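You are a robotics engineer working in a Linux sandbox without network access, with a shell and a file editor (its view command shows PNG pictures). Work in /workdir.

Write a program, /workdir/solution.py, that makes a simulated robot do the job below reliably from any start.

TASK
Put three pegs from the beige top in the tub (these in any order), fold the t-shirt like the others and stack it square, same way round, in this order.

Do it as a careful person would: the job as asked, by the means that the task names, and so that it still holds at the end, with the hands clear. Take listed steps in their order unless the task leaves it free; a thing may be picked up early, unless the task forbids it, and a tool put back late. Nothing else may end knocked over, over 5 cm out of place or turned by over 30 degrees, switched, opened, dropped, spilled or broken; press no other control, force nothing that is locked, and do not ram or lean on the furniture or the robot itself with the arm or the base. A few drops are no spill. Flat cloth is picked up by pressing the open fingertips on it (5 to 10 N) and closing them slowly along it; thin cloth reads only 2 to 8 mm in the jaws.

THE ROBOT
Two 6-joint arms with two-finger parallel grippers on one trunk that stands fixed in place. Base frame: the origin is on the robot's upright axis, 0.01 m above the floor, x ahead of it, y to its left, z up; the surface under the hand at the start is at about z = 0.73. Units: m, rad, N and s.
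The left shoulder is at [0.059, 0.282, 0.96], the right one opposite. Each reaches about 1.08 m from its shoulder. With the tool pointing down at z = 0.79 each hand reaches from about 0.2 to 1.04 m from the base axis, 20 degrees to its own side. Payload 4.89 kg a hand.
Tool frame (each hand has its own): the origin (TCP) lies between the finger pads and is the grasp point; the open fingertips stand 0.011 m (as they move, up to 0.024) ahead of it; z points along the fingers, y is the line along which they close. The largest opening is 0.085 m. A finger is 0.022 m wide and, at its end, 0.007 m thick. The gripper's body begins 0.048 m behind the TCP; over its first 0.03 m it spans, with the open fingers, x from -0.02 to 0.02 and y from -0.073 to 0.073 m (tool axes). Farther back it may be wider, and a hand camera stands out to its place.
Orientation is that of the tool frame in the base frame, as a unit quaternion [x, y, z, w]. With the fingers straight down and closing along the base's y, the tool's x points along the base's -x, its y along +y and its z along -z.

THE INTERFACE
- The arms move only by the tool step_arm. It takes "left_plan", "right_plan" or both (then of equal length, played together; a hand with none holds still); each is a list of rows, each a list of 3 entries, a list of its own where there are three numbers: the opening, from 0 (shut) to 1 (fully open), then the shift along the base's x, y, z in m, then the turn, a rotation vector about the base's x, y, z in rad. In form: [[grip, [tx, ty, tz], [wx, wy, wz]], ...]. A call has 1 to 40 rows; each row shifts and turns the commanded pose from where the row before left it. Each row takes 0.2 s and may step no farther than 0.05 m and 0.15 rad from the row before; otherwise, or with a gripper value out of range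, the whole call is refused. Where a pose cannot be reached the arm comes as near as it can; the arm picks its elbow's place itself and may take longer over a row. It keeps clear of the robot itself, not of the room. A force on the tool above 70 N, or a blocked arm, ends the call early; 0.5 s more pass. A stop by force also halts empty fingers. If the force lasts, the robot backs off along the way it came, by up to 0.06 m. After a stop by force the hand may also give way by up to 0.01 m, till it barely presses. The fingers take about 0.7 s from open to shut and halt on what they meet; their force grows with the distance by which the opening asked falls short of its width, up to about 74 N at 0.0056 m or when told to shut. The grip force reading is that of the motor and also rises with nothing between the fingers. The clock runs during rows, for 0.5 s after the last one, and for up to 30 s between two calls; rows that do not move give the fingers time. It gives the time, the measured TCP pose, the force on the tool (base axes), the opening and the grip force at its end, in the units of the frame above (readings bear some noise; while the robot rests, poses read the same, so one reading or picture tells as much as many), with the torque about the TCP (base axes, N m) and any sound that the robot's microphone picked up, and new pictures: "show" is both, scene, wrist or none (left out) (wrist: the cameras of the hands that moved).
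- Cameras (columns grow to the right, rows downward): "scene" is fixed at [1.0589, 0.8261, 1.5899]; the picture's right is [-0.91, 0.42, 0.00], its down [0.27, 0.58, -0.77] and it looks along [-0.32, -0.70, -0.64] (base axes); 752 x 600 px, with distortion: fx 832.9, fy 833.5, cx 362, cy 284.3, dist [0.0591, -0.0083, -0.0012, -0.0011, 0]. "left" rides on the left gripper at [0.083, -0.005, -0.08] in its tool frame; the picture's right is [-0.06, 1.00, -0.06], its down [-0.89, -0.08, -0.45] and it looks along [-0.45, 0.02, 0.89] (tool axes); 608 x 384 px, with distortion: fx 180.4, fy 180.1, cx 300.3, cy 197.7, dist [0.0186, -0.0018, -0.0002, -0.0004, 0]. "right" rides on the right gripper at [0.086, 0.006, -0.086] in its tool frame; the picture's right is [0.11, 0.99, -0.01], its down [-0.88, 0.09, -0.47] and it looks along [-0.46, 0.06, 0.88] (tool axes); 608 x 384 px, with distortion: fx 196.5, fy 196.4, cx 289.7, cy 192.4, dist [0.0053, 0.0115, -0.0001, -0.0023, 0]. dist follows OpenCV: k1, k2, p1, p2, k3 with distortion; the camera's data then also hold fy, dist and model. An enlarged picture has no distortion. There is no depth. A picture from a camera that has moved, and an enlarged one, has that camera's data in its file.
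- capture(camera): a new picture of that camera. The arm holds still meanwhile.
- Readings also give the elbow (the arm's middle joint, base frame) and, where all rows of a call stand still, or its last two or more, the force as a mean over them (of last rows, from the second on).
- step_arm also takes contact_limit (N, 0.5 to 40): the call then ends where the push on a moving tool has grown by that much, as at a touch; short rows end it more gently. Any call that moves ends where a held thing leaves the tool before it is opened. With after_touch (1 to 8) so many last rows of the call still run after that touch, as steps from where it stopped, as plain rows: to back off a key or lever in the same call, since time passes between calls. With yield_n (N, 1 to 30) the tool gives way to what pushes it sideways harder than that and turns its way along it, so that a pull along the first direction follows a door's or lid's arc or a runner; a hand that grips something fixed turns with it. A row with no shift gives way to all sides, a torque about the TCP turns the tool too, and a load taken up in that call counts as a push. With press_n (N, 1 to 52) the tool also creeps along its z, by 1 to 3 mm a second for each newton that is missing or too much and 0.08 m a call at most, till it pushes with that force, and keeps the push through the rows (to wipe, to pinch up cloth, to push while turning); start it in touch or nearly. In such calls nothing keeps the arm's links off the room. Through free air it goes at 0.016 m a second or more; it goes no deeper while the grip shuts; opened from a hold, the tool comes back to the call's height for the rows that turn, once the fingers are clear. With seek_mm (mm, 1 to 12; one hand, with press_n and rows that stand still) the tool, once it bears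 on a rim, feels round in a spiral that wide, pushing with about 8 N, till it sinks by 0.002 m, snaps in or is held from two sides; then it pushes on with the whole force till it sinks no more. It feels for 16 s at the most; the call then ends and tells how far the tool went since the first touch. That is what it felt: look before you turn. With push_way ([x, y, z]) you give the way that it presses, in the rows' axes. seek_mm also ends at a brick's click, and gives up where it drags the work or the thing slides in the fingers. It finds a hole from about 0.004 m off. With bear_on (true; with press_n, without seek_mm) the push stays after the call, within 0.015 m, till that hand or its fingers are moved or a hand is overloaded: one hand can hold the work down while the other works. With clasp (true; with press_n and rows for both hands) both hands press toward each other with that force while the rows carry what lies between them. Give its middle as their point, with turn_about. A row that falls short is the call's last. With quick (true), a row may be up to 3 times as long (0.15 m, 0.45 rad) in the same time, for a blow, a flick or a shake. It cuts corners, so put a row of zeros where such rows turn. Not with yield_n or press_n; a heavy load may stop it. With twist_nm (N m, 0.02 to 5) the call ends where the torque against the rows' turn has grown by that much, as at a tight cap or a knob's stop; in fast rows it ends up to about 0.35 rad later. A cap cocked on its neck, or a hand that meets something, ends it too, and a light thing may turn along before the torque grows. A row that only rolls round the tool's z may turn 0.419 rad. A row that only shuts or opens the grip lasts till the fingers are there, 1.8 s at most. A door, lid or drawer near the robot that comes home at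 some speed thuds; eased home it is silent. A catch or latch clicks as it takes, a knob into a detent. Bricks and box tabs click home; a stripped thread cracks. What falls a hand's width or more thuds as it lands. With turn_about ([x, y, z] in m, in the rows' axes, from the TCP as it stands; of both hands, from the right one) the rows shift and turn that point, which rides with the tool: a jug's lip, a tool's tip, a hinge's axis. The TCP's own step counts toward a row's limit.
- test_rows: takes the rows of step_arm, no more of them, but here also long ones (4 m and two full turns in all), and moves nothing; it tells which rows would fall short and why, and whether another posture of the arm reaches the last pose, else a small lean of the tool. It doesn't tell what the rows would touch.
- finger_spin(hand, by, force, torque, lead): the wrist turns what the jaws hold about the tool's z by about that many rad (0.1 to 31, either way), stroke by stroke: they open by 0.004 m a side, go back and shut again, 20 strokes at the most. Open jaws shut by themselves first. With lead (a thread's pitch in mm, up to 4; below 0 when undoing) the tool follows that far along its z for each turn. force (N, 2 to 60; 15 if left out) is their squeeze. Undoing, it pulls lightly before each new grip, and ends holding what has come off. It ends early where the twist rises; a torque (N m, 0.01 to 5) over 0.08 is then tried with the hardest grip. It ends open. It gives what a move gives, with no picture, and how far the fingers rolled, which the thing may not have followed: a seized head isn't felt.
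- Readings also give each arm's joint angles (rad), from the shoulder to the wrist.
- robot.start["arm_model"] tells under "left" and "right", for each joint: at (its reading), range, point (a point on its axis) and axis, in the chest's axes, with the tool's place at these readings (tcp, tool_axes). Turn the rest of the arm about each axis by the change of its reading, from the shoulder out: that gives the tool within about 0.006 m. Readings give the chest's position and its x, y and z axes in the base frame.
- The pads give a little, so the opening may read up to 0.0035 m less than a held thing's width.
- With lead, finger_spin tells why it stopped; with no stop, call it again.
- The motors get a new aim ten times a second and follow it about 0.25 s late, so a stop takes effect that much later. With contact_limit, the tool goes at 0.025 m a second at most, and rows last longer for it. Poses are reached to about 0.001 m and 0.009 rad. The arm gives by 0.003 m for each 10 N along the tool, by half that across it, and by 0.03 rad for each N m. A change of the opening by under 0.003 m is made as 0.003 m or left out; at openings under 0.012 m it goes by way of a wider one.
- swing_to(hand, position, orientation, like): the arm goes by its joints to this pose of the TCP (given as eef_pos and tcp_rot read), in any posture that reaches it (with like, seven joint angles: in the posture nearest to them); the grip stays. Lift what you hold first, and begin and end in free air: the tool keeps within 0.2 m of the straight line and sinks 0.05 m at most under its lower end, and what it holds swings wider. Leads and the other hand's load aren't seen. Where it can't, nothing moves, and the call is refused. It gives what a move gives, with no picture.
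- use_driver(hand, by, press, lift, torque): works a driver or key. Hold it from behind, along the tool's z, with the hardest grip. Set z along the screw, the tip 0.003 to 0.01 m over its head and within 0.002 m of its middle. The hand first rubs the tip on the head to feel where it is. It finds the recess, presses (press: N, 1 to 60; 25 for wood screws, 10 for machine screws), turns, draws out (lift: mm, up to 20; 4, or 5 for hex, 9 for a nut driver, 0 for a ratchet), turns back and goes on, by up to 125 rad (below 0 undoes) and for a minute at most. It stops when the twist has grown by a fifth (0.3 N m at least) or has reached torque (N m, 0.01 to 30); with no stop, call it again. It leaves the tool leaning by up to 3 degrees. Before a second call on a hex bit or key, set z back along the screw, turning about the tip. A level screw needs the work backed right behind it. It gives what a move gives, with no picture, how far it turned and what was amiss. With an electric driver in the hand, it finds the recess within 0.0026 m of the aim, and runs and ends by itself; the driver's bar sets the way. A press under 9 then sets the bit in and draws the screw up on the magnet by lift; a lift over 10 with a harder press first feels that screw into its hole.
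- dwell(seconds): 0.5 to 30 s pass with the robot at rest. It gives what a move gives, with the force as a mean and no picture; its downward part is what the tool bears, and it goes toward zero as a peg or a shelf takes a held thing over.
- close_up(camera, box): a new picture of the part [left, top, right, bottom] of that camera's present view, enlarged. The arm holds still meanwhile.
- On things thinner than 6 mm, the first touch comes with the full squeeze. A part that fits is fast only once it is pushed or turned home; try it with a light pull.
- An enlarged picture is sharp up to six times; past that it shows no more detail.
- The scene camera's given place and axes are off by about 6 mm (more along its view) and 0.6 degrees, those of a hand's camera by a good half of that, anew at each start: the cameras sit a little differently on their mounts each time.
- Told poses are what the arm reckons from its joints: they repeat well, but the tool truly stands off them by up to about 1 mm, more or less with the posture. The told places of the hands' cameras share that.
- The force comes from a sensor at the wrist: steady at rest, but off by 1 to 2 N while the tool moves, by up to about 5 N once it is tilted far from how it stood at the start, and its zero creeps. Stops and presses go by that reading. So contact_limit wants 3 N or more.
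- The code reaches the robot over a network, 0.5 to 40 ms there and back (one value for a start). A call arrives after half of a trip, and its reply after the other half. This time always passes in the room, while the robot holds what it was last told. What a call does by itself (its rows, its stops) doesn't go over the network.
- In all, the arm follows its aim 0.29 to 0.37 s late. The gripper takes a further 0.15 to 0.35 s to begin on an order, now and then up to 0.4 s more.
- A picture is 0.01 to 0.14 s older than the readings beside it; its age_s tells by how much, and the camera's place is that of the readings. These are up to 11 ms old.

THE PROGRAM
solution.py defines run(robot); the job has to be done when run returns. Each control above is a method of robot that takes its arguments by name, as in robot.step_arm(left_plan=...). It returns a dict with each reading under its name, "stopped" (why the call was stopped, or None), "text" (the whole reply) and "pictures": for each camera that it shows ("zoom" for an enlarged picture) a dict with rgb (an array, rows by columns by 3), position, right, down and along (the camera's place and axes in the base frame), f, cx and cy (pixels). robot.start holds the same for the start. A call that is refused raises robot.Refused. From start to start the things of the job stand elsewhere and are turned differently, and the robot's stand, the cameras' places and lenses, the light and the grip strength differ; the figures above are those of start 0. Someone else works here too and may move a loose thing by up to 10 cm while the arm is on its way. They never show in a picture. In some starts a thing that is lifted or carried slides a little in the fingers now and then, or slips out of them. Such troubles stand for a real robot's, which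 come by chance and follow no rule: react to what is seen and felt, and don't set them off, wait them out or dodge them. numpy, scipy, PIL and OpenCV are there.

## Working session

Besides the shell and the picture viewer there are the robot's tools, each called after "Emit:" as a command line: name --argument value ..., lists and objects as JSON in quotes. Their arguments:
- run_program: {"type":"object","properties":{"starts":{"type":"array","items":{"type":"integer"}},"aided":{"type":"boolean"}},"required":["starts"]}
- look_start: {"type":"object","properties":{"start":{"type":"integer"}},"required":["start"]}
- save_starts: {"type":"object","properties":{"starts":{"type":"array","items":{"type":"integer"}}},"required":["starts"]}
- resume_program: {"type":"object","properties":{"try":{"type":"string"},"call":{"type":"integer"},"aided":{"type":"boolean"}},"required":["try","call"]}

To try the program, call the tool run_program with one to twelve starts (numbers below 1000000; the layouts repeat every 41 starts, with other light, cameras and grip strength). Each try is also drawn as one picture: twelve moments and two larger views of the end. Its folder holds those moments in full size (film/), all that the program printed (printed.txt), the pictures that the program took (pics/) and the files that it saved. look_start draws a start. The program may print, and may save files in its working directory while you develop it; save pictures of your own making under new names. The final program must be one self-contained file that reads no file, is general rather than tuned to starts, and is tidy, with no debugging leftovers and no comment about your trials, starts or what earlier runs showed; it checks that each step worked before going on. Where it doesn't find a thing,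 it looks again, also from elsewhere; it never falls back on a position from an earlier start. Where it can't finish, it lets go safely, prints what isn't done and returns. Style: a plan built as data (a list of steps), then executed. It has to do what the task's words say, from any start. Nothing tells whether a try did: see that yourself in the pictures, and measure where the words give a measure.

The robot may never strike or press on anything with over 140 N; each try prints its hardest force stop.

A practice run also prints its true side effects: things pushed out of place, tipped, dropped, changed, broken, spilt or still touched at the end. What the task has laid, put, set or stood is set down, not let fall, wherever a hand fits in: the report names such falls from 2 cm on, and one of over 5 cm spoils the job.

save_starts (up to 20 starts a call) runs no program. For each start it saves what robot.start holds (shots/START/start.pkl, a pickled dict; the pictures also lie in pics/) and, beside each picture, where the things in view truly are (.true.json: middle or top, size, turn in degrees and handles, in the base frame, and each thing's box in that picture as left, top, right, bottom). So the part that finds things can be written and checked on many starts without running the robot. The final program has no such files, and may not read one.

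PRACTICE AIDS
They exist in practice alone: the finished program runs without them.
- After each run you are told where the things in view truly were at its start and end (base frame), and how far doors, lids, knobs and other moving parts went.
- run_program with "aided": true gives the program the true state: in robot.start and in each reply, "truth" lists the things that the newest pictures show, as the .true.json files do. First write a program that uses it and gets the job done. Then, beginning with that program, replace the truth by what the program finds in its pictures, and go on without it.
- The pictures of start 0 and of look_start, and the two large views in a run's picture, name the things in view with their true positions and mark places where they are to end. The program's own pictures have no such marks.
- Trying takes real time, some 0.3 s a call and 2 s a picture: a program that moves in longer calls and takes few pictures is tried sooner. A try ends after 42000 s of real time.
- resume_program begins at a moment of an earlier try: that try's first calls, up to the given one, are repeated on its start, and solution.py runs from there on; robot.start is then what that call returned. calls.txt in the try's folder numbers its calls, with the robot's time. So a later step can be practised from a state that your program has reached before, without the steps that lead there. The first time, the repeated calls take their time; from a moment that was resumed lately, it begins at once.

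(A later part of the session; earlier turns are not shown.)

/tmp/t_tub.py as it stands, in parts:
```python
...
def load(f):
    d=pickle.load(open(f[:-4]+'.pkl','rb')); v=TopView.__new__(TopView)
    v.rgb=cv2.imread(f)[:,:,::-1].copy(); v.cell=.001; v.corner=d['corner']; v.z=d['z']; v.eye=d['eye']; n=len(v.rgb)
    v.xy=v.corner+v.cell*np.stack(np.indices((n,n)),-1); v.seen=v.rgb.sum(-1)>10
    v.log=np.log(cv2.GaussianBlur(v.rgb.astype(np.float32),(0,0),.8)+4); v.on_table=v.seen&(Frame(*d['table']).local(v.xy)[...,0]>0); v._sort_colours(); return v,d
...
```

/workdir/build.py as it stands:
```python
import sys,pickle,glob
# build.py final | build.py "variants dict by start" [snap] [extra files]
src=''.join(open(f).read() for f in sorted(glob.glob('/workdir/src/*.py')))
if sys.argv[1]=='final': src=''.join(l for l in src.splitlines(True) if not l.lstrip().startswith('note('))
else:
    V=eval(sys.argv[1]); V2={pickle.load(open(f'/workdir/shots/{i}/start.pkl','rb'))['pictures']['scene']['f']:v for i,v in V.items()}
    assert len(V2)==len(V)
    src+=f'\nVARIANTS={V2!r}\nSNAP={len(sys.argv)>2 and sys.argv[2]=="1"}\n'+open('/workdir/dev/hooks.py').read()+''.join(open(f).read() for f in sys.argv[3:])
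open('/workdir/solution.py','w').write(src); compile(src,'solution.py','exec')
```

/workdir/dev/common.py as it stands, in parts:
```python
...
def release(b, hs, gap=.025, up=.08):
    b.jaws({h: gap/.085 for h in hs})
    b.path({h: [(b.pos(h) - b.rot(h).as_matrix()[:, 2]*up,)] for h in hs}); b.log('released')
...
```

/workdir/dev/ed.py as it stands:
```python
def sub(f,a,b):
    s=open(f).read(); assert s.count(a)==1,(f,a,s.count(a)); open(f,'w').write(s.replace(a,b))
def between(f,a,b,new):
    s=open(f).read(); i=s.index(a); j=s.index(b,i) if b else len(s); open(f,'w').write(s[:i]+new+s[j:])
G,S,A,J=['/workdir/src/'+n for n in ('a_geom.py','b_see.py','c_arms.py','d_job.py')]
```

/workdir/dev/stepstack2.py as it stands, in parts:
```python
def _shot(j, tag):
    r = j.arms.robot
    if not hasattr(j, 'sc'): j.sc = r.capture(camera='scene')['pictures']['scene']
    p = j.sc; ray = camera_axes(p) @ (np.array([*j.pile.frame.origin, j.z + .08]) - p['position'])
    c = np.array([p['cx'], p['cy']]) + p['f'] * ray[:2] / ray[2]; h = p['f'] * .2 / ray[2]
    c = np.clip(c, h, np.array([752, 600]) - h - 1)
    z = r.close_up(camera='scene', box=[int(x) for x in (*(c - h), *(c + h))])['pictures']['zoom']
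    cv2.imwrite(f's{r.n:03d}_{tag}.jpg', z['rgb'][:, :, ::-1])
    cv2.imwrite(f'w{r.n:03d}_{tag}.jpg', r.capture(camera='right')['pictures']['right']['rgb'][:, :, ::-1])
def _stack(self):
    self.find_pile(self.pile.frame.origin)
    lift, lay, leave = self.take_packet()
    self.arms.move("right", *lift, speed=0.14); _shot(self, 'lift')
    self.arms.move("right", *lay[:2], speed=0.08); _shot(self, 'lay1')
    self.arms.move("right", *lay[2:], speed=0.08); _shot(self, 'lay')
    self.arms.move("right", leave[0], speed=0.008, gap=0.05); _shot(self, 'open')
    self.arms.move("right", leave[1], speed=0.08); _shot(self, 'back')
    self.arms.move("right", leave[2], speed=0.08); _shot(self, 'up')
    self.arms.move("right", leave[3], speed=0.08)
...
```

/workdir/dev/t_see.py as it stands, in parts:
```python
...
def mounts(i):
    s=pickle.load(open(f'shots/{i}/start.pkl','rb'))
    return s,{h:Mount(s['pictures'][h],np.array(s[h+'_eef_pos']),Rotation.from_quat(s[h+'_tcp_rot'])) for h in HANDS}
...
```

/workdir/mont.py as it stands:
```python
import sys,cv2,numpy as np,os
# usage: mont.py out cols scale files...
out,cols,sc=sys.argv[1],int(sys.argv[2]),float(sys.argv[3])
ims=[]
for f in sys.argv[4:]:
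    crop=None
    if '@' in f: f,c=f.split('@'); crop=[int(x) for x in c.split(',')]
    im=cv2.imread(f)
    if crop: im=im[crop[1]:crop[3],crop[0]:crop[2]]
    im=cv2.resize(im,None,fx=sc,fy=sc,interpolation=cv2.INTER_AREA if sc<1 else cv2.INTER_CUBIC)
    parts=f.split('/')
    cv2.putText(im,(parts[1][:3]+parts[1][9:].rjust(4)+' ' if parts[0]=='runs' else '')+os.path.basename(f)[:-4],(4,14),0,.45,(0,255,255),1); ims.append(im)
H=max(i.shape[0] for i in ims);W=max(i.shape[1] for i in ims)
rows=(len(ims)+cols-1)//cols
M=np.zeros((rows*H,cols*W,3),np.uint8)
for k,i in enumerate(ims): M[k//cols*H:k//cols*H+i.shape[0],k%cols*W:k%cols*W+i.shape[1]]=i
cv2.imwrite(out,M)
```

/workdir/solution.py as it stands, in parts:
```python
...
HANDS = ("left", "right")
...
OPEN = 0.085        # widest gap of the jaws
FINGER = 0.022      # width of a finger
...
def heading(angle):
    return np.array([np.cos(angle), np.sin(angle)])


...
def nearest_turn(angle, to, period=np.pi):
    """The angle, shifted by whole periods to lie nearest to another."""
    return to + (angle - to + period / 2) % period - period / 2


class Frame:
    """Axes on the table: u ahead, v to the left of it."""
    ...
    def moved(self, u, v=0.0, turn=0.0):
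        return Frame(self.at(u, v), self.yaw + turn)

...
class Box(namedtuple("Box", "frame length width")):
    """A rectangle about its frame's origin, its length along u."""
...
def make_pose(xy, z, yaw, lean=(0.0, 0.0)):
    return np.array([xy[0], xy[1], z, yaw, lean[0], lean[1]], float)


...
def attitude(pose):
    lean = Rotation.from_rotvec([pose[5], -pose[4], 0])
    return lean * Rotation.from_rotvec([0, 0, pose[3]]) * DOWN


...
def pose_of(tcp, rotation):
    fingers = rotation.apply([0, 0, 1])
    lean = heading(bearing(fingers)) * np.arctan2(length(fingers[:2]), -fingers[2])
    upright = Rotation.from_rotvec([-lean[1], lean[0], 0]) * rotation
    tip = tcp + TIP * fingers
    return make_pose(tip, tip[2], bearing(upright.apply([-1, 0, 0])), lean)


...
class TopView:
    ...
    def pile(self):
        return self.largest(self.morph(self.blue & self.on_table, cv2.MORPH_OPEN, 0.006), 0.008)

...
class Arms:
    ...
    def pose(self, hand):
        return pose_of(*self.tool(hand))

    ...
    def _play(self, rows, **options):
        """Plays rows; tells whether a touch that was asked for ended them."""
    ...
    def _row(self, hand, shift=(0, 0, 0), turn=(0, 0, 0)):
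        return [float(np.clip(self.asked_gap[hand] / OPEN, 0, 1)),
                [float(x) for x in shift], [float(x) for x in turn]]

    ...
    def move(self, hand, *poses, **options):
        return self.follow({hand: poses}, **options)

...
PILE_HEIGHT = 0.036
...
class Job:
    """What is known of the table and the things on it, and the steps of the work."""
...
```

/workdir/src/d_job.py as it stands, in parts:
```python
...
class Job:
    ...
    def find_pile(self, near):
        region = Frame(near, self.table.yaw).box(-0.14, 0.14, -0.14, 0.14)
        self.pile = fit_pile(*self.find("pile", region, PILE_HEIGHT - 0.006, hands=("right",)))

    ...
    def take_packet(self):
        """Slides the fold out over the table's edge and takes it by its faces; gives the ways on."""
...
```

```bash
cd /workdir && cat > dev/rl.py <<'E'
import sys,glob,pickle,re,os,numpy as np
# rl.py "K" tries...: solution that goes on from the end of the laying
K=eval(sys.argv[1]); ST={}
for t in sys.argv[2:]:
    d='runs/'+t; log=open(d+'/log.txt').read()
    n=int(re.findall(r'^\[(\d+)\] stack t',log,re.M)[K.get('from',1)])
    x=pickle.load(open(sorted(glob.glob(d+'/v*_check_stack.pkl'))[0],'rb')); x.pop('truth')
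    clock=float(open(d+'/calls.txt').read().split('\n%d '%n)[1].split()[0])
    x['fv']=float(re.search(r'fence \[ *\S+ +([-\d.]+)',log)[1])
    p=re.search(r'packet \(\(([\d.]+)\), \(([\d.]+)',log); x['packet']=(float(p[1]),float(p[2]))
    c=re.findall(r'^choice (.*\)) (\S+)$',log,re.M)[-1]; x['choice']=eval(c[0]); x['overhang']=float(c[1])
    x['size']=[float(v) for v in re.search(r'^result.* pile \[(.*)\]',log,re.M)[1].split()]
    ST[clock]=x; print(t,n,end='; ')
os.system('python3 build.py "{}" 0')
open('solution.py','a').write(f'''
from numpy import array
ST={ST!r}
KK={K!r}
def _restore(j):
    x=j.x=ST[min(ST,key=lambda c:abs(c-j.arms.reading['clock']))]
    j.z=x['z0']; j.table=Frame(*x['table']); j.pile=Box(Frame(*x['pile']),*x['size'])
    j.lie=Frame(*x['back']); j.packet=Box(j.lie.moved(x['packet'][0]/2),*x['packet'])
    j.arms.fence=j.table.moved(.25,x['fv'],np.pi/2); j.arms.asked_gap['right']=0
    for h in HANDS: j.arms.mounts[h].error=x['err'][h]
'''+open('dev/stepstack2.py').read().split('def _stack')[0]+open('dev/release.py').read()+'''
PLAN=[('restore',_restore),('release',_release),PLAN[-1]]
Job.stand_clear=lambda j:None
''')
E
cat > dev/release.py <<'E'
def _release(j):
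    a=j.arms; skew,pitch,steep=j.x['choice']; top=PILE_HEIGHT; pile=j.pile.frame
    def at(frame, u, height, nose_down, back=0.0):
        level = make_pose((0, 0), 0, frame.yaw + skew - np.pi / 2, np.pi / 2 * heading(frame.yaw + skew))
        turned = pose_of(np.zeros(3), Rotation.from_rotvec([*(nose_down * frame.v), 0]) * attitude(level))
        place = frame.at(u, 0.015 * np.sin(skew)) - back * heading(frame.yaw + skew * np.cos(nose_down))
        return make_pose(place, j.z + height, nearest_turn(turned[3], level[3], 2 * np.pi), turned[4:])
    bite = min(j.x['overhang'] - 0.003 - FINGER / 2 * abs(np.sin(skew)), 0.055)
    end = bite - j.packet.length / 2 - 0.002
    def clear(t): return top+max(KK.get('low',.009)+OPEN/2*np.cos(t), KK.get('high',.05)-OPEN/2*np.cos(t))-.012*np.sin(t)
    opened=at(pile,end,clear(steep),steep,KK.get('ob',.025)*np.sin(steep))
    n=KK.get('n',6); step=(opened[:3]-a.pose('right')[:3])/n; rows=[]
    for g in np.linspace(0.005,OPEN,n+1)[1:]:
        a.asked_gap['right']=g; rows.append(a._row('right',step))
    a._play({'right':rows})
    if KK.get('shot'): _shot(j,'open')
    t2=max(steep,KK.get('t2',.6))
    a.move('right',at(pile,end,clear(t2),t2,bite+.022+KK.get('more',0)*np.sin(t2)),speed=KK.get('speed',.08))
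    if KK.get('shot'): _shot(j,'back')
    a.move('right',at(pile,end,top+.1,t2,bite+.022),at(pile, end, top + 0.15, max(steep + 0.1, 1.2), bite),speed=.08)
E
python3 dev/rl.py "dict(shot=1)" 063_start138 063_start140 063_start139 063_start179
```

```text
063_start138 158; 063_start140 153; 063_start139 167; 063_start179 153; 
```

Emit:
resume_program --try "063_start140" --call 153

```text
start 140: the program ran to its end; ended at 308 s after 12 calls; force stops 0; side effects: none; picture: runs/066_start140/film.png
truly, at the start (base frame, m): peg middle [0.692, 0.046, 0.749], turned -64.0 degrees; shirt tub top [0.888, 0.16, 0.748], turned -97.0 degrees; peg middle [0.762, 0.155, 0.749], turned -92.0 degrees; peg middle [0.796, 0.067, 0.749], turned -92.0 degrees; striped t-shirt middle [0.875, -0.132, 0.747], its own corners (two of the hem, then the upper outer ends) [[0.682, -0.02, 0.746], [0.71, -0.287, 0.748], [0.926, -0.225, 0.769], [0.944, 0.081, 0.747]], the middle of its top edge [1.035, -0.121, 0.745], 100% lying open; folded blue t-shirt middle [0.899, -0.452, 0.773]; folded green t-shirt middle [0.9, -0.46, 0.753]; tub middle [0.888, 0.16, 0.76], turned -97.0 degrees
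truly, at the end (base frame, m): peg middle [0.914, 0.157, 0.753], turned -98.0 degrees; shirt tub top [0.889, 0.16, 0.748], turned -97.0 degrees; peg middle [0.893, 0.159, 0.753], turned -97.0 degrees; peg middle [0.869, 0.161, 0.753], turned -98.0 degrees; striped t-shirt middle [0.86, -0.409, 0.793], its own corners (two of the hem, then the upper outer ends) [[0.937, -0.459, 0.8], [0.898, -0.506, 0.797], [0.901, -0.411, 0.797], [0.827, -0.446, 0.801]], the middle of its top edge [0.917, -0.464, 0.807], 26% lying open; folded blue t-shirt middle [0.898, -0.45, 0.772]; folded green t-shirt middle [0.899, -0.46, 0.753]
Stopped: the shirt does not lie square on the pile. Not done: make sure that it lies square.
```

Emit:
resume_program --try "063_start138" --call 158

```text
start 138: the program ran to its end; ended at 326 s after 10 calls; force stops 0; side effects: none; picture: runs/067_start138/film.png
truly, at the start (base frame, m): peg middle [0.676, 0.074, 0.74], turned -80.0 degrees; shirt tub top [0.874, 0.161, 0.74], turned -72.0 degrees; peg middle [0.761, 0.203, 0.74], turned -92.0 degrees; peg middle [0.735, 0.033, 0.74], turned -111.0 degrees; striped t-shirt middle [0.846, -0.144, 0.739], its own corners (two of the hem, then the upper outer ends) [[0.659, -0.019, 0.737], [0.682, -0.287, 0.74], [0.959, -0.336, 0.738], [0.83, -0.074, 0.749]], the middle of its top edge [1.009, -0.121, 0.737], 95% lying open; tub middle [0.874, 0.161, 0.75], turned -72.0 degrees
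truly, at the end (base frame, m): peg middle [0.9, 0.167, 0.744], turned -72.0 degrees; shirt tub top [0.874, 0.161, 0.739], turned -72.0 degrees; peg middle [0.88, 0.161, 0.744], turned -73.0 degrees; peg middle [0.855, 0.154, 0.744], turned -72.0 degrees; striped t-shirt middle [0.851, -0.547, 0.787], its own corners (two of the hem, then the upper outer ends) [[0.808, -0.428, 0.788], [0.867, -0.469, 0.78], [0.919, -0.549, 0.774], [0.891, -0.574, 0.798]], the middle of its top edge [0.902, -0.486, 0.797], 27% lying open; folded blue t-shirt middle [0.867, -0.493, 0.764]; folded green t-shirt middle [0.874, -0.489, 0.745]
Stopped: an arm met something in its way. Not done: release; make sure that it lies square.
```

Emit:
resume_program --try "063_start179" --call 153

```text
start 179: the program ran to its end; ended at 292 s after 10 calls; force stops 0; side effects: none; picture: runs/068_start179/film.png
truly, at the start (base frame, m): peg middle [0.676, 0.074, 0.74], turned -80.0 degrees; shirt tub top [0.874, 0.161, 0.74], turned -72.0 degrees; peg middle [0.761, 0.203, 0.74], turned -92.0 degrees; peg middle [0.735, 0.033, 0.74], turned -111.0 degrees; striped t-shirt middle [0.846, -0.144, 0.739], its own corners (two of the hem, then the upper outer ends) [[0.659, -0.019, 0.737], [0.682, -0.287, 0.74], [0.959, -0.336, 0.738], [0.83, -0.074, 0.749]], the middle of its top edge [1.009, -0.121, 0.737], 95% lying open; tub middle [0.874, 0.161, 0.75], turned -72.0 degrees
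truly, at the end (base frame, m): peg middle [0.901, 0.166, 0.744], turned -73.0 degrees; shirt tub top [0.874, 0.161, 0.739], turned -72.0 degrees; peg middle [0.88, 0.158, 0.744], turned -73.0 degrees; peg middle [0.856, 0.151, 0.744], turned -72.0 degrees; striped t-shirt middle [0.859, -0.509, 0.788], its own corners (two of the hem, then the upper outer ends) [[0.844, -0.407, 0.795], [0.94, -0.442, 0.797], [0.868, -0.495, 0.786], [0.897, -0.514, 0.789]], the middle of its top edge [0.89, -0.431, 0.79], 28% lying open; folded blue t-shirt middle [0.866, -0.493, 0.764]; folded green t-shirt middle [0.874, -0.489, 0.745]
Stopped: an arm met something in its way. Not done: release; make sure that it lies square.
```

```bash
cd /workdir && cat runs/066_start140/log.txt runs/067_start138/log.txt runs/068_start179/log.txt | cut -c1-330; rm -f pics/m0.png pics/m1.png; python3 mont.py pics/m0.png 6 0.45 runs/06[678]_*/s[0-9]*.jpg;  python3 mont.py pics/m1.png 2 1.2 runs/06[678]_*/w[0-9]*.jpg
```

```text
[3]  t=301.6 w=26 | r [0.8443, -0.3956, 0.8318] F[2.9, 1.1, 2.6] g0.0851 0.0 
[7]  t=303.1 w=42 | r [0.8075, -0.3616, 0.8302] F[2.4, 1.3, 2.7] g0.0851 0.0 
[10]  t=305.7 w=52 | r [0.8318, -0.3835, 0.9515] F[1.1, 1.4, 0.5] g0.0851 0.1 
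[11] check_stack/find/look t=308.0 w=53 | r [0.8857, -0.5153, 1.0457] F[1.1, -0.1, 1.1] g0.0851 0.0 
   view v012_check_stack right [ 0.904 -0.452  1.135]
result [0.175 0.145] [ 51. -47.   4.  -2.] -0.09 pile [0.169 0.152]
z 0.7439 table (array([ 0.6580, -0.1280]), 0.0453) pile (array([ 0.8996, -0.4498]), -0.7686, (0.169, 0.152)) err {'left': array([ 0.5,  1.5, -3.2,  1.1,  7.7, -1.9]), 'right': array([ 5.4,  1.3,  0. ,  2.8,  7.5, 11.6])}
[3]  t=323.2 w=23 | r [0.8387, -0.559, 0.8295] F[0.4, -0.1, -0.6] g0.0852 0.1 
[7]  t=324.6 w=35 | r [0.8259, -0.5901, 0.8292] F[0.7, 0.3, 0.0] g0.0852 0.1 
[10]  t=325.8 w=42 | r [0.8234, -0.5899, 0.8362] F[0.1, -0.2, -0.6] g0.0852 0.0 stopped in row 3 (right hand): the arm was blocked (forearm on something outside); the commanded pose is now the measured one
z 0.7358 table (array([ 0.6330 , -0.1530]), -0.0052) pile (array([ 0.8670, -0.4933 ]), 1.1696, (0.17, 0.153)) err {'left': array([ 1. , -1.1, -4.2,  2. ,  0.1,  4.3]), 'right': array([ 0.6, -1.3, -2.5, -0.2,  1.2,  0. ])}
[3]  t=289.5 w=23 | r [0.8364, -0.5636, 0.8291] F[0.2, 0.0, -0.5] g0.0848 0.0 
[7]  t=290.9 w=26 | r [0.823, -0.5883, 0.8285] F[0.7, -1.3, -0.1] g0.0848 0.1 
SHORT right [-0.     0.007 -0.001] [-0.414, 0.846, 0.0, 1.18, 2.014, 1.499, -0.035] [0.3541, -0.5409, 1.242] 0.679 
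[10]  t=292.1 w=27 | r [0.8227, -0.589, 0.836] F[0.4, -0.5, -0.9] g0.0848 0.0 stopped in row 3 (right hand): the arm was blocked (forearm on something outside); the commanded pose is now the measured one
z 0.7355 table (array([ 0.6320, -0.1497]), 0.0069) pile (array([ 0.8655 , -0.4922]), 1.1832, (0.168, 0.153)) err {'left': array([ 2.2, -0.7,  7.3, -5.2,  2.7,  2. ]), 'right': array([ 0.4, -0.1,  8.8,  3.3,  4. ,  6.8])}
```

View /workdir/pics/m0.png

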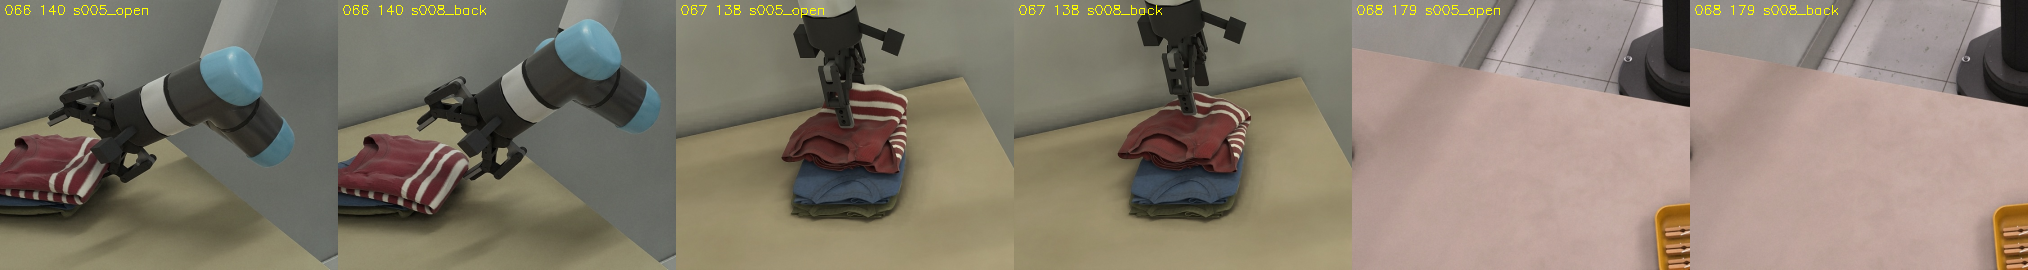

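View /workdir/pics/m1.png

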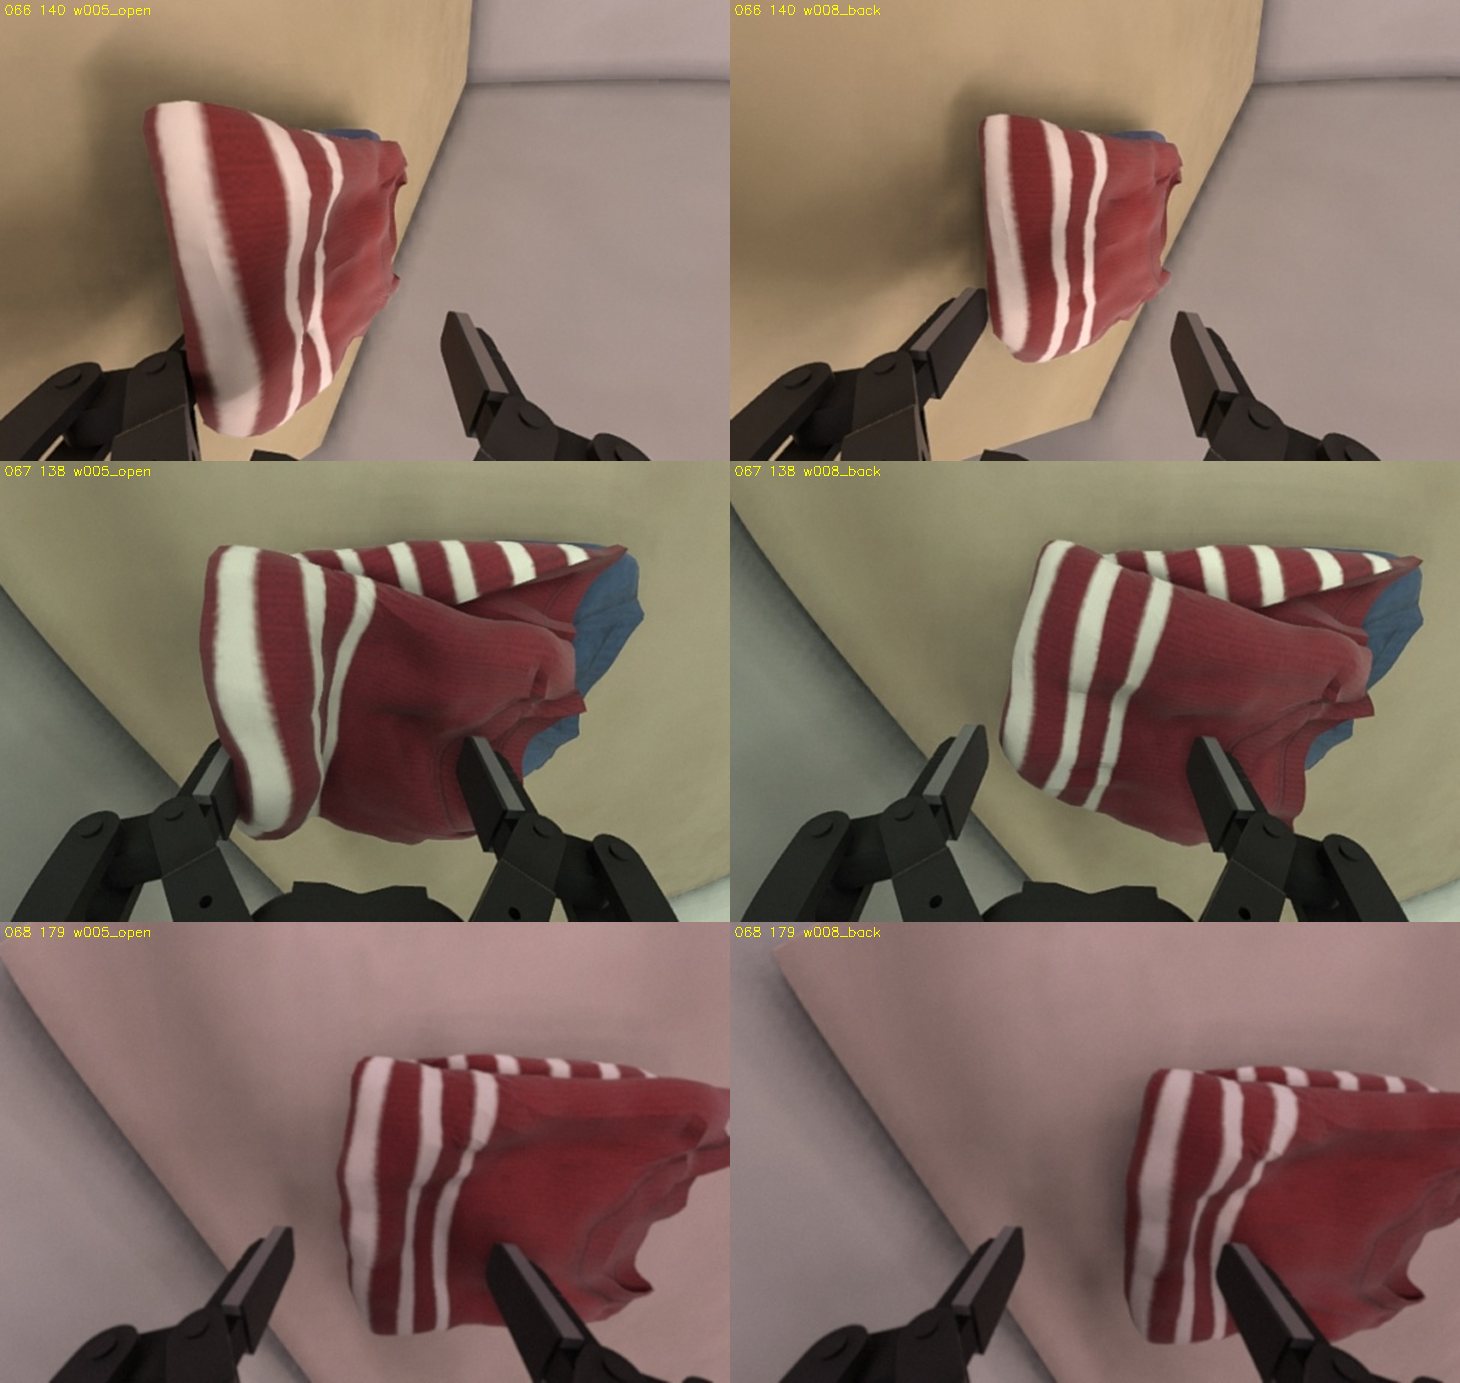

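```bash
cd /workdir && cp -r src old/src_063 && python3 - <<'E'
exec(open('dev/ed.py').read())
sub(J,"abs(np.sin(skew)), 0.055)","abs(np.sin(skew)), 0.031)")
E
cat > dev/stepstack3.py <<'E'
exec("")
E
sed -e "/lay\[:2\]/d" -e "s/lay\[2:\]/lay/" -e "s/; _shot(self, 'lift')//" -e "s/; _shot(self, 'up')//" dev/stepstack2.py > dev/stepstack3.py; tail -12 dev/stepstack3.py; X=dev/stepstack3.py python3 rs.py B01 stack "{'all':{}}" 0
```

```text
    cv2.imwrite(f's{r.n:03d}_{tag}.jpg', z['rgb'][:, :, ::-1])
    cv2.imwrite(f'w{r.n:03d}_{tag}.jpg', r.capture(camera='right')['pictures']['right']['rgb'][:, :, ::-1])
def _stack(self):
    self.find_pile(self.pile.frame.origin)
    lift, lay, leave = self.take_packet()
    self.arms.move("right", *lift, speed=0.14)
    self.arms.move("right", *lay, speed=0.08); _shot(self, 'lay')
    self.arms.move("right", leave[0], speed=0.008, gap=0.05); _shot(self, 'open')
    self.arms.move("right", leave[1], speed=0.08); _shot(self, 'back')
    self.arms.move("right", leave[2], speed=0.08)
    self.arms.move("right", leave[3], speed=0.08)
PLAN = [(n, _stack if s is Job.stack else s) for n, s in PLAN]
B01_start138 145; B01_start140 140; 
```

Emit:
resume_program --try "063_start140" --call 140

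```text
start 140: the program ran to its end; ended at 314 s after 29 calls; force stops 0; side effects: none; picture: runs/069_start140/film.png
truly, at the start (base frame, m): peg middle [0.692, 0.046, 0.749], turned -64.0 degrees; shirt tub top [0.888, 0.16, 0.748], turned -97.0 degrees; peg middle [0.762, 0.155, 0.749], turned -92.0 degrees; peg middle [0.796, 0.067, 0.749], turned -92.0 degrees; striped t-shirt middle [0.875, -0.132, 0.747], its own corners (two of the hem, then the upper outer ends) [[0.682, -0.02, 0.746], [0.71, -0.287, 0.748], [0.926, -0.225, 0.769], [0.944, 0.081, 0.747]], the middle of its top edge [1.035, -0.121, 0.745], 100% lying open; folded blue t-shirt middle [0.899, -0.452, 0.773]; folded green t-shirt middle [0.9, -0.46, 0.753]; tub middle [0.888, 0.16, 0.76], turned -97.0 degrees
truly, at the end (base frame, m): peg middle [0.914, 0.157, 0.753], turned -98.0 degrees; shirt tub top [0.889, 0.16, 0.748], turned -97.0 degrees; peg middle [0.893, 0.159, 0.753], turned -97.0 degrees; peg middle [0.869, 0.161, 0.753], turned -98.0 degrees; striped t-shirt middle [0.899, -0.443, 0.799], its own corners (two of the hem, then the upper outer ends) [[0.977, -0.488, 0.798], [0.953, -0.53, 0.796], [0.939, -0.438, 0.797], [0.871, -0.482, 0.803]], the middle of its top edge [0.961, -0.489, 0.811], 26% lying open
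The shirt is stacked, its edges within 8 mm of the pile's.
```

Emit:
resume_program --try "063_start138" --call 145

```text
start 138: the program ran to its end; ended at 337 s after 29 calls; force stops 0; side effects: none; picture: runs/070_start138/film.png
truly, at the start (base frame, m): peg middle [0.676, 0.074, 0.74], turned -80.0 degrees; shirt tub top [0.874, 0.161, 0.74], turned -72.0 degrees; peg middle [0.761, 0.203, 0.74], turned -92.0 degrees; peg middle [0.735, 0.033, 0.74], turned -111.0 degrees; striped t-shirt middle [0.846, -0.144, 0.739], its own corners (two of the hem, then the upper outer ends) [[0.659, -0.019, 0.737], [0.682, -0.287, 0.74], [0.959, -0.336, 0.738], [0.83, -0.074, 0.749]], the middle of its top edge [1.009, -0.121, 0.737], 95% lying open; tub middle [0.874, 0.161, 0.75], turned -72.0 degrees
truly, at the end (base frame, m): peg middle [0.9, 0.167, 0.744], turned -72.0 degrees; shirt tub top [0.874, 0.161, 0.739], turned -72.0 degrees; peg middle [0.88, 0.161, 0.744], turned -73.0 degrees; peg middle [0.855, 0.154, 0.744], turned -72.0 degrees; striped t-shirt middle [0.862, -0.498, 0.791], its own corners (two of the hem, then the upper outer ends) [[0.846, -0.387, 0.782], [0.876, -0.432, 0.776], [0.933, -0.485, 0.775], [0.905, -0.527, 0.79]], the middle of its top edge [0.912, -0.438, 0.798], 27% lying open
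Stopped: the shirt does not lie square on the pile. Not done: make sure that it lies square.
```

```bash
cd /workdir && grep -E '^result|^choice' runs/069_*/log.txt runs/070_*/log.txt | cut -c1-330; rm -f pics/m0.png pics/m1.png; python3 mont.py pics/m1.png 3 1 runs/069_*/w[0-9]*.jpg runs/070_*/w[0-9]*.jpg
```

```text
runs/069_start140/log.txt:choice ((0.0), 0.12, 0.44) 0.0435
runs/069_start140/log.txt:result [0.178 0.148] [ 3.  8. -4.  7.] 0.03 pile [0.169 0.152]
runs/070_start138/log.txt:choice ((0.0), 0.12, 1.5) 0.0437
runs/070_start138/log.txt:result [0.179 0.147] [ 2.  3. 25. -2.] -0.25 pile [0.17  0.153]
```

View /workdir/pics/m1.png

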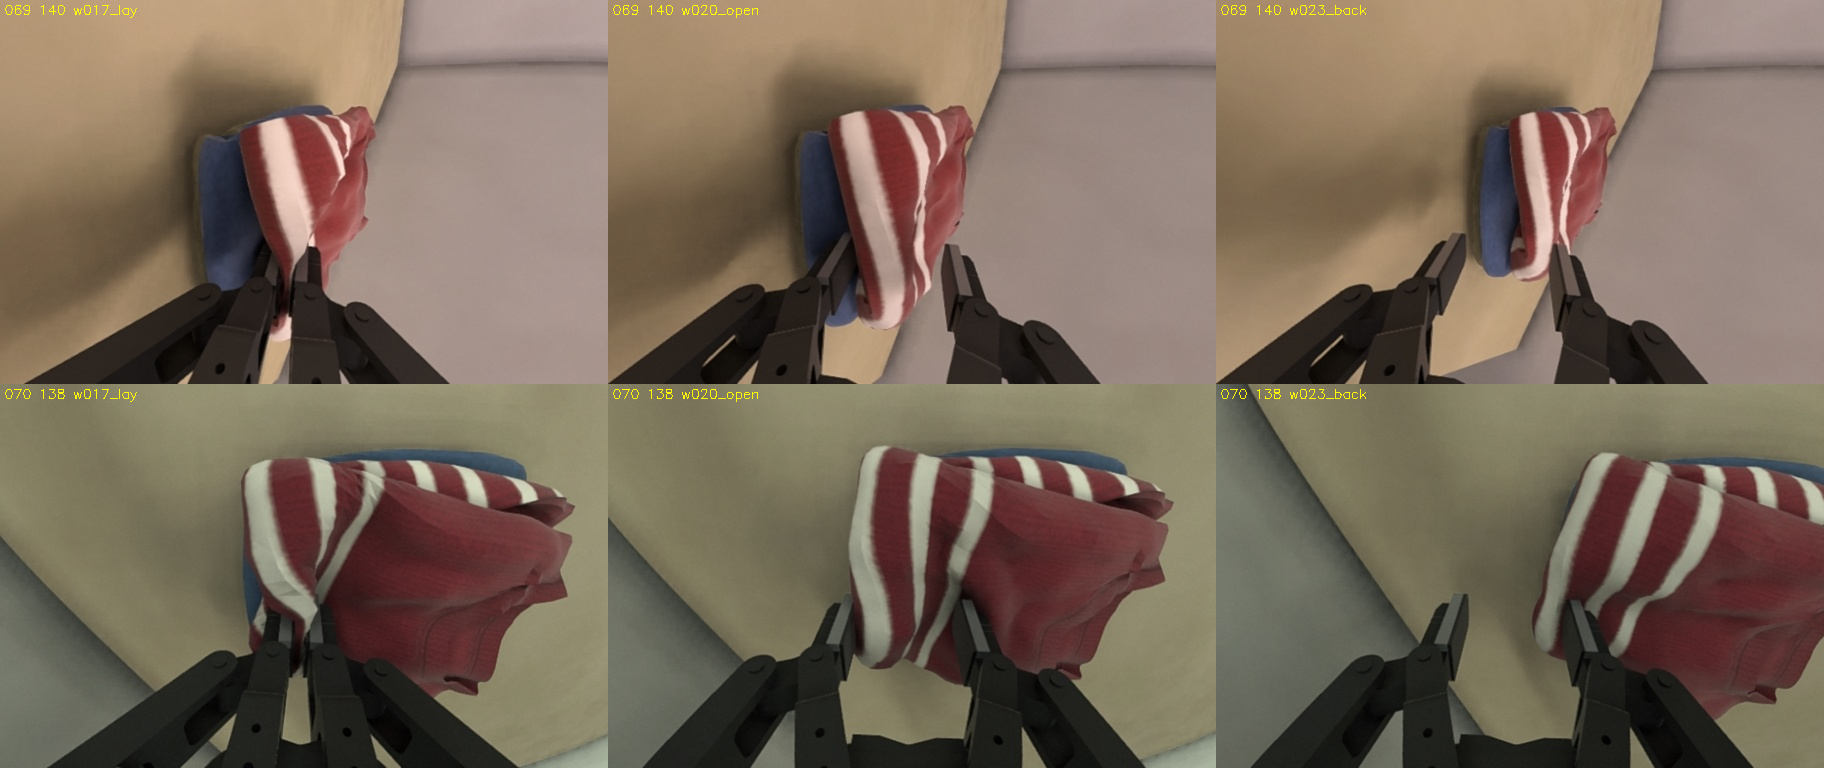

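```bash
cd /workdir && rm -f pics/m0.png; python3 mont.py pics/m0.png 4 1 runs/070_*/v*_stack.jpg runs/063_start138/v145*.jpg runs/069_*/v*_stack.jpg runs/063_start138/v162*.jpg
```

```text
(no output)
```

View /workdir/pics/m0.png

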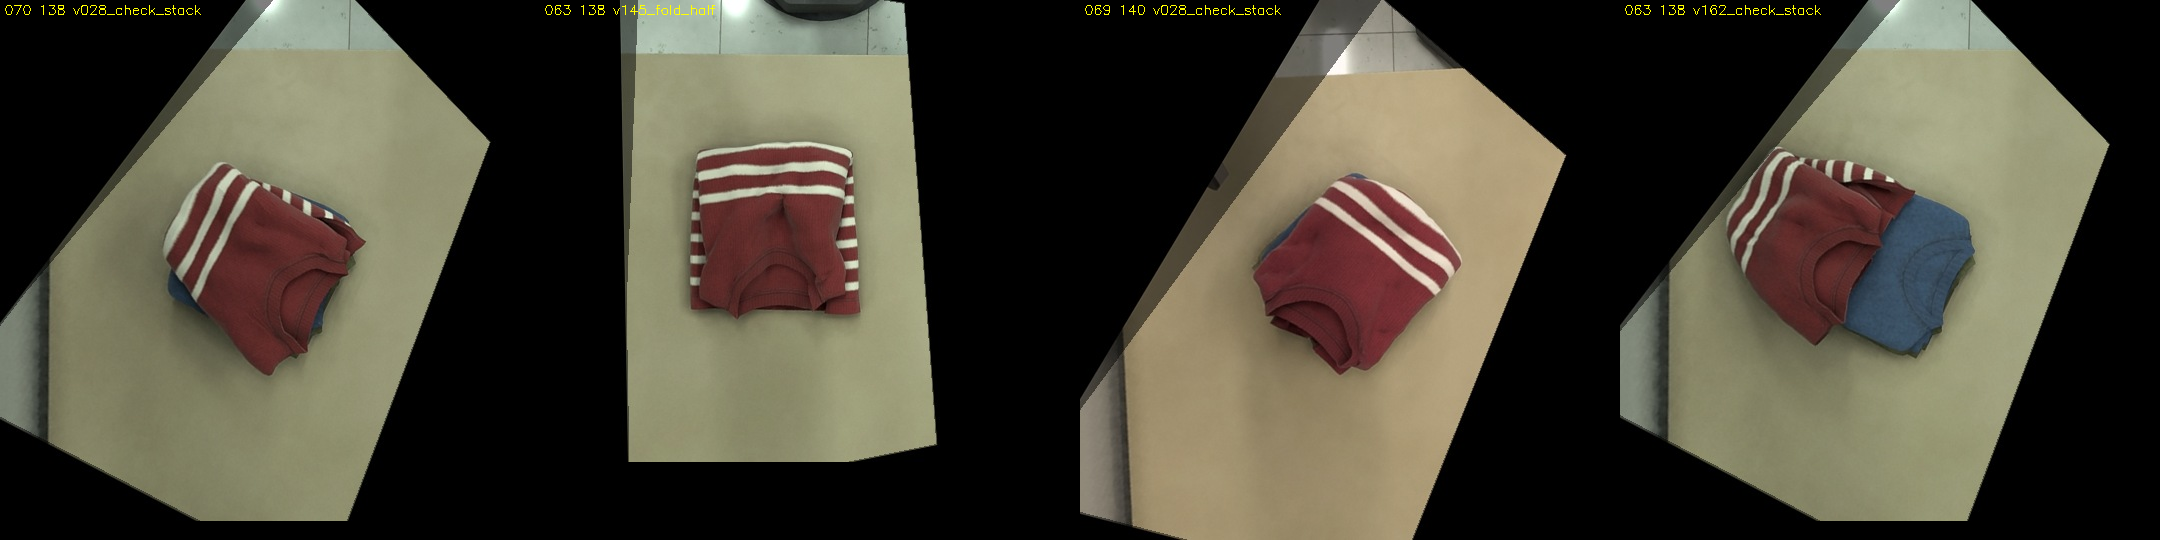

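```bash
cd /workdir && python3 - <<'E'
s=open('dev/stepstack2.py').read().split('def _stack')[0].replace("* .2 /","* .16 /").replace("j.z + .08","j.z + .1")
s+='''def _stack(self):
    self.find_pile(self.pile.frame.origin)
    lift, lay, leave = self.take_packet()
    self.arms.move("right", *lift, speed=0.14); _shot(self, 'lift')
    for p in lay: self.arms.move("right", p, speed=0.08); _shot(self, 'lay')
    self.arms.move("right", leave[0], speed=0.008, gap=0.05)
    self.arms.move("right", *leave[1:], speed=0.08)
PLAN = [(n, _stack if s is Job.stack else s) for n, s in PLAN]
Job.stand_clear=lambda j:None
'''
open('dev/stepstack4.py','w').write(s)
E
X=dev/stepstack4.py python3 rs.py B01 stack "{'all':{}}" 0
```

```text
B01_start138 145; B01_start140 140; 
```

Emit:
resume_program --try "063_start138" --call 145

```text
start 138: the program ran to its end; ended at 334 s after 36 calls; force stops 0; side effects: none; picture: runs/071_start138/film.png
truly, at the start (base frame, m): peg middle [0.676, 0.074, 0.74], turned -80.0 degrees; shirt tub top [0.874, 0.161, 0.74], turned -72.0 degrees; peg middle [0.761, 0.203, 0.74], turned -92.0 degrees; peg middle [0.735, 0.033, 0.74], turned -111.0 degrees; striped t-shirt middle [0.846, -0.144, 0.739], its own corners (two of the hem, then the upper outer ends) [[0.659, -0.019, 0.737], [0.682, -0.287, 0.74], [0.959, -0.336, 0.738], [0.83, -0.074, 0.749]], the middle of its top edge [1.009, -0.121, 0.737], 95% lying open; tub middle [0.874, 0.161, 0.75], turned -72.0 degrees
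truly, at the end (base frame, m): peg middle [0.9, 0.167, 0.744], turned -72.0 degrees; shirt tub top [0.874, 0.161, 0.739], turned -72.0 degrees; peg middle [0.88, 0.161, 0.744], turned -73.0 degrees; peg middle [0.855, 0.154, 0.744], turned -72.0 degrees; striped t-shirt middle [0.836, -0.575, 0.777], its own corners (two of the hem, then the upper outer ends) [[0.802, -0.469, 0.779], [0.85, -0.523, 0.775], [0.906, -0.563, 0.775], [0.877, -0.603, 0.784]], the middle of its top edge [0.872, -0.515, 0.802], 24% lying open
Stopped: the shirt does not lie square on the pile. Not done: make sure that it lies square.
```

```bash
cd /workdir && grep -E '^result|^choice|^packet' runs/071_*/log.txt | cut -c1-330; rm -f pics/m0.png pics/m1.png; python3 mont.py pics/m1.png 3 0.8 runs/071_*/w[0-9]*.jpg;  python3 mont.py pics/m0.png 3 0.7 runs/071_*/s[0-9]*.jpg
```

```text
packet ((0.1674), (0.1623)) [-0.0448  0.0239] 0.0036
choice ((0.0), 0.12, 1.5) 0.0448
result [0.151 0.145] [ 72. -88.  11.  -2.] -0.06 pile [0.17  0.153]
```

View /workdir/pics/m0.png

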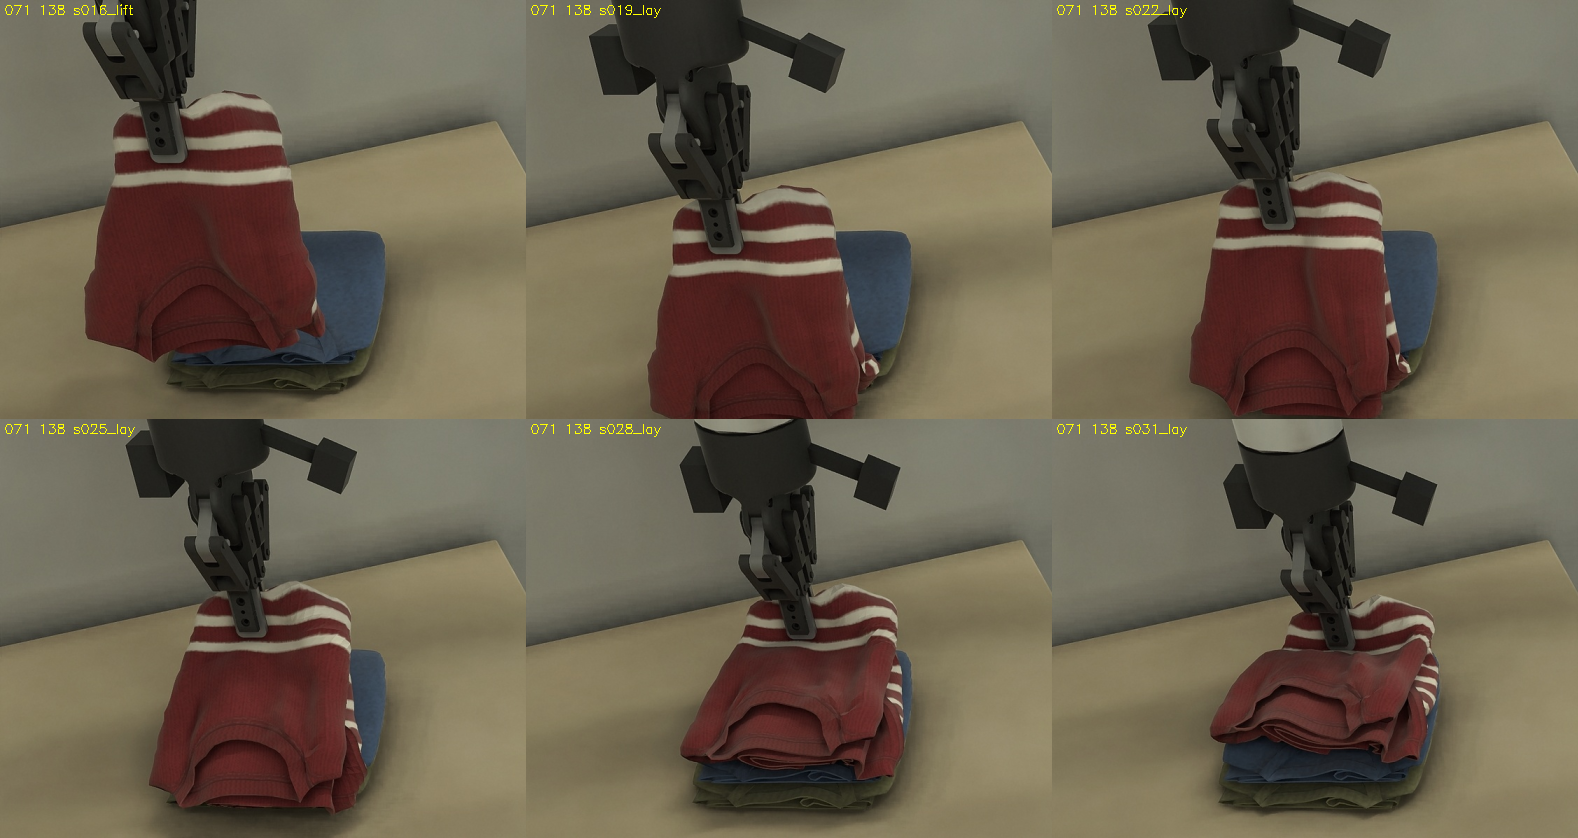

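View /workdir/pics/m1.png

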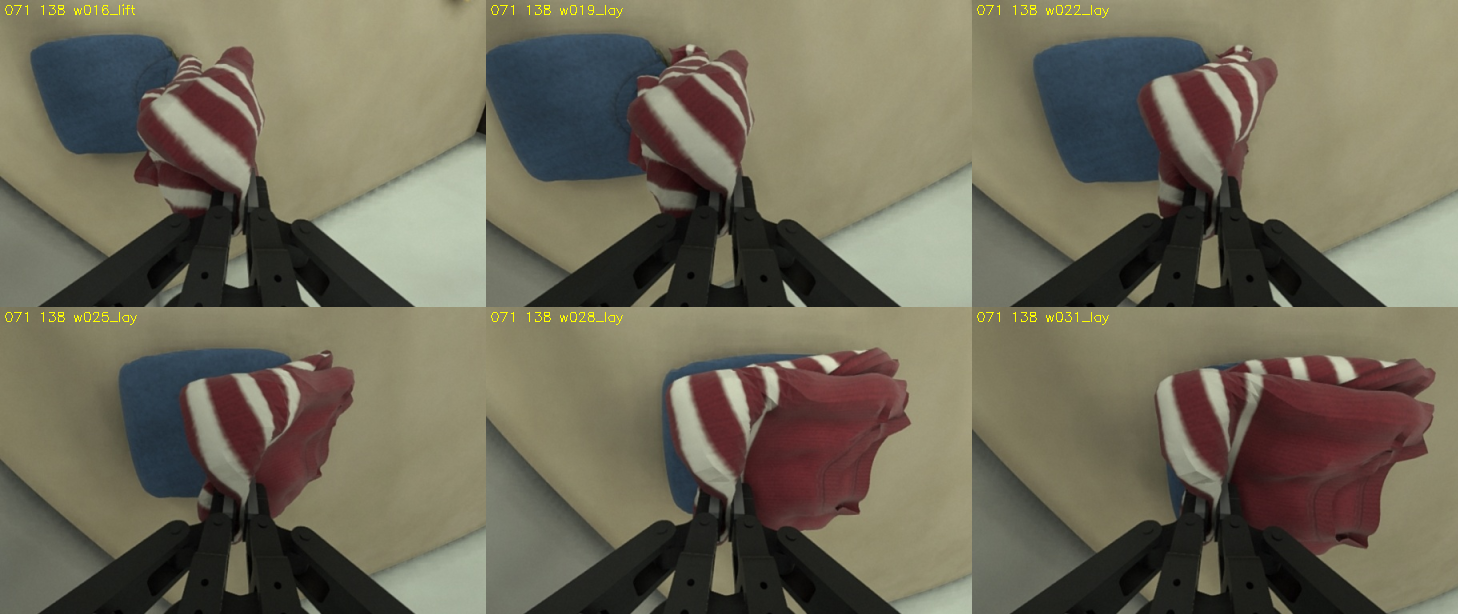

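```bash
cd /workdir && tail -14 runs/071_start138/calls.txt | cut -c1-150; cat runs/071_start138/log.txt | cut -c1-140
```

```text
168 320.3 s capture
169 321.8 s step_arm
170 321.8 s close_up
171 321.8 s capture
172 323.3 s step_arm
173 323.4 s close_up
174 323.4 s capture
175 324.7 s step_arm
176 324.7 s close_up
177 324.8 s capture
178 326.7 s step_arm
179 330.0 s step_arm
180 333.7 s step_arm
181 333.7 s close_up
[3] find_pile/find/look t=288.1 w=4 | r [0.8901, -0.4323, 1.1496] F[0.5, -0.2, -0.1] g0.0248 0.1 
   view v004_find_pile right [ 0.867 -0.495  1.248]
[5] take_packet/slide t=292.1 w=8 | r [0.8157, -0.1253, 0.804] F[0.1, -0.2, 0.2] g0.0704 0.1 
[6] take_packet/slide t=294.9 w=26 | r [0.8161, -0.1256, 0.7633] F[0.2, -0.6, 2.0] g0.0708 0.6 stopped in row 11 (right hand): the force on 
[7] take_packet/slide t=298.8 w=54 | r [0.6669, -0.1301, 0.8224] F[0.3, 0.0, -0.1] g0.0704 0.0 
[8] take_packet/look_at_packet/find/look t=300.9 w=56 | r [0.7367, -0.1167, 1.094] F[-0.4, -0.2, -0.2] g0.0704 0.0 
   view v009_take_packet right [ 0.674 -0.129  1.195]
packet ((0.1674), (0.1623)) [-0.0448  0.0239] 0.0036
choice ((0.0), 0.12, 1.5) 0.0448
[11] take_packet t=306.9 w=60 | r [0.546, -0.1282, 0.7519] F[1.2, -0.2, -0.3] g0.0852 0.1 
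[12] take_packet t=308.6 w=61 | r [0.5968, -0.1288, 0.7525] F[0.7, -0.2, -0.8] g0.0852 0.0 
[13] take_packet t=310.7 w=77 | r [0.5968, -0.1292, 0.7524] F[1.1, -0.4, -0.9] g0.0048 52.8 
[14]  t=316.8 w=140 | r [0.9093, -0.393, 0.9847] F[-0.3, 1.5, -1.0] g0.0044 52.8 
[18]  t=318.6 w=167 | r [0.9098, -0.393, 0.9145] F[0.4, 0.6, -0.1] g0.0044 52.5 
[21]  t=320.2 w=192 | r [0.8885, -0.4436, 0.8958] F[0.4, 1.1, -0.2] g0.0044 53.1 
[24]  t=321.8 w=216 | r [0.8696, -0.4874, 0.8726] F[0.5, 0.7, -0.3] g0.0044 52.3 
[27]  t=323.3 w=245 | r [0.8527, -0.5273, 0.8409] F[0.6, 1.1, 0.5] g0.0044 52.9 
[30]  t=324.7 w=268 | r [0.8446, -0.5456, 0.8166] F[1.1, 0.7, 0.5] g0.0044 52.8 
[33]  t=326.7 w=290 | r [0.8449, -0.5455, 0.8247] F[0.2, 0.4, -0.7] g0.0504 0.1 
[34]  t=330.0 w=315 | r [0.8333, -0.5728, 0.9446] F[0.5, -0.3, -0.4] g0.0504 0.0 
[35] check_stack/find/look t=333.7 w=317 | r [0.8716, -0.5687, 1.2104] F[0.7, 0.6, -0.6] g0.0504 0.1 
   view v036_check_stack right [ 0.868 -0.492  1.302]
result [0.151 0.145] [ 72. -88.  11.  -2.] -0.06 pile [0.17  0.153]
z 0.7358 table (array([ 0.6330 , -0.1530]), -0.0052) pile (array([ 0.8670, -0.4934]), 1.1701, ((0.1702), (0.1534))) err {'left': array([ 1. 
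```

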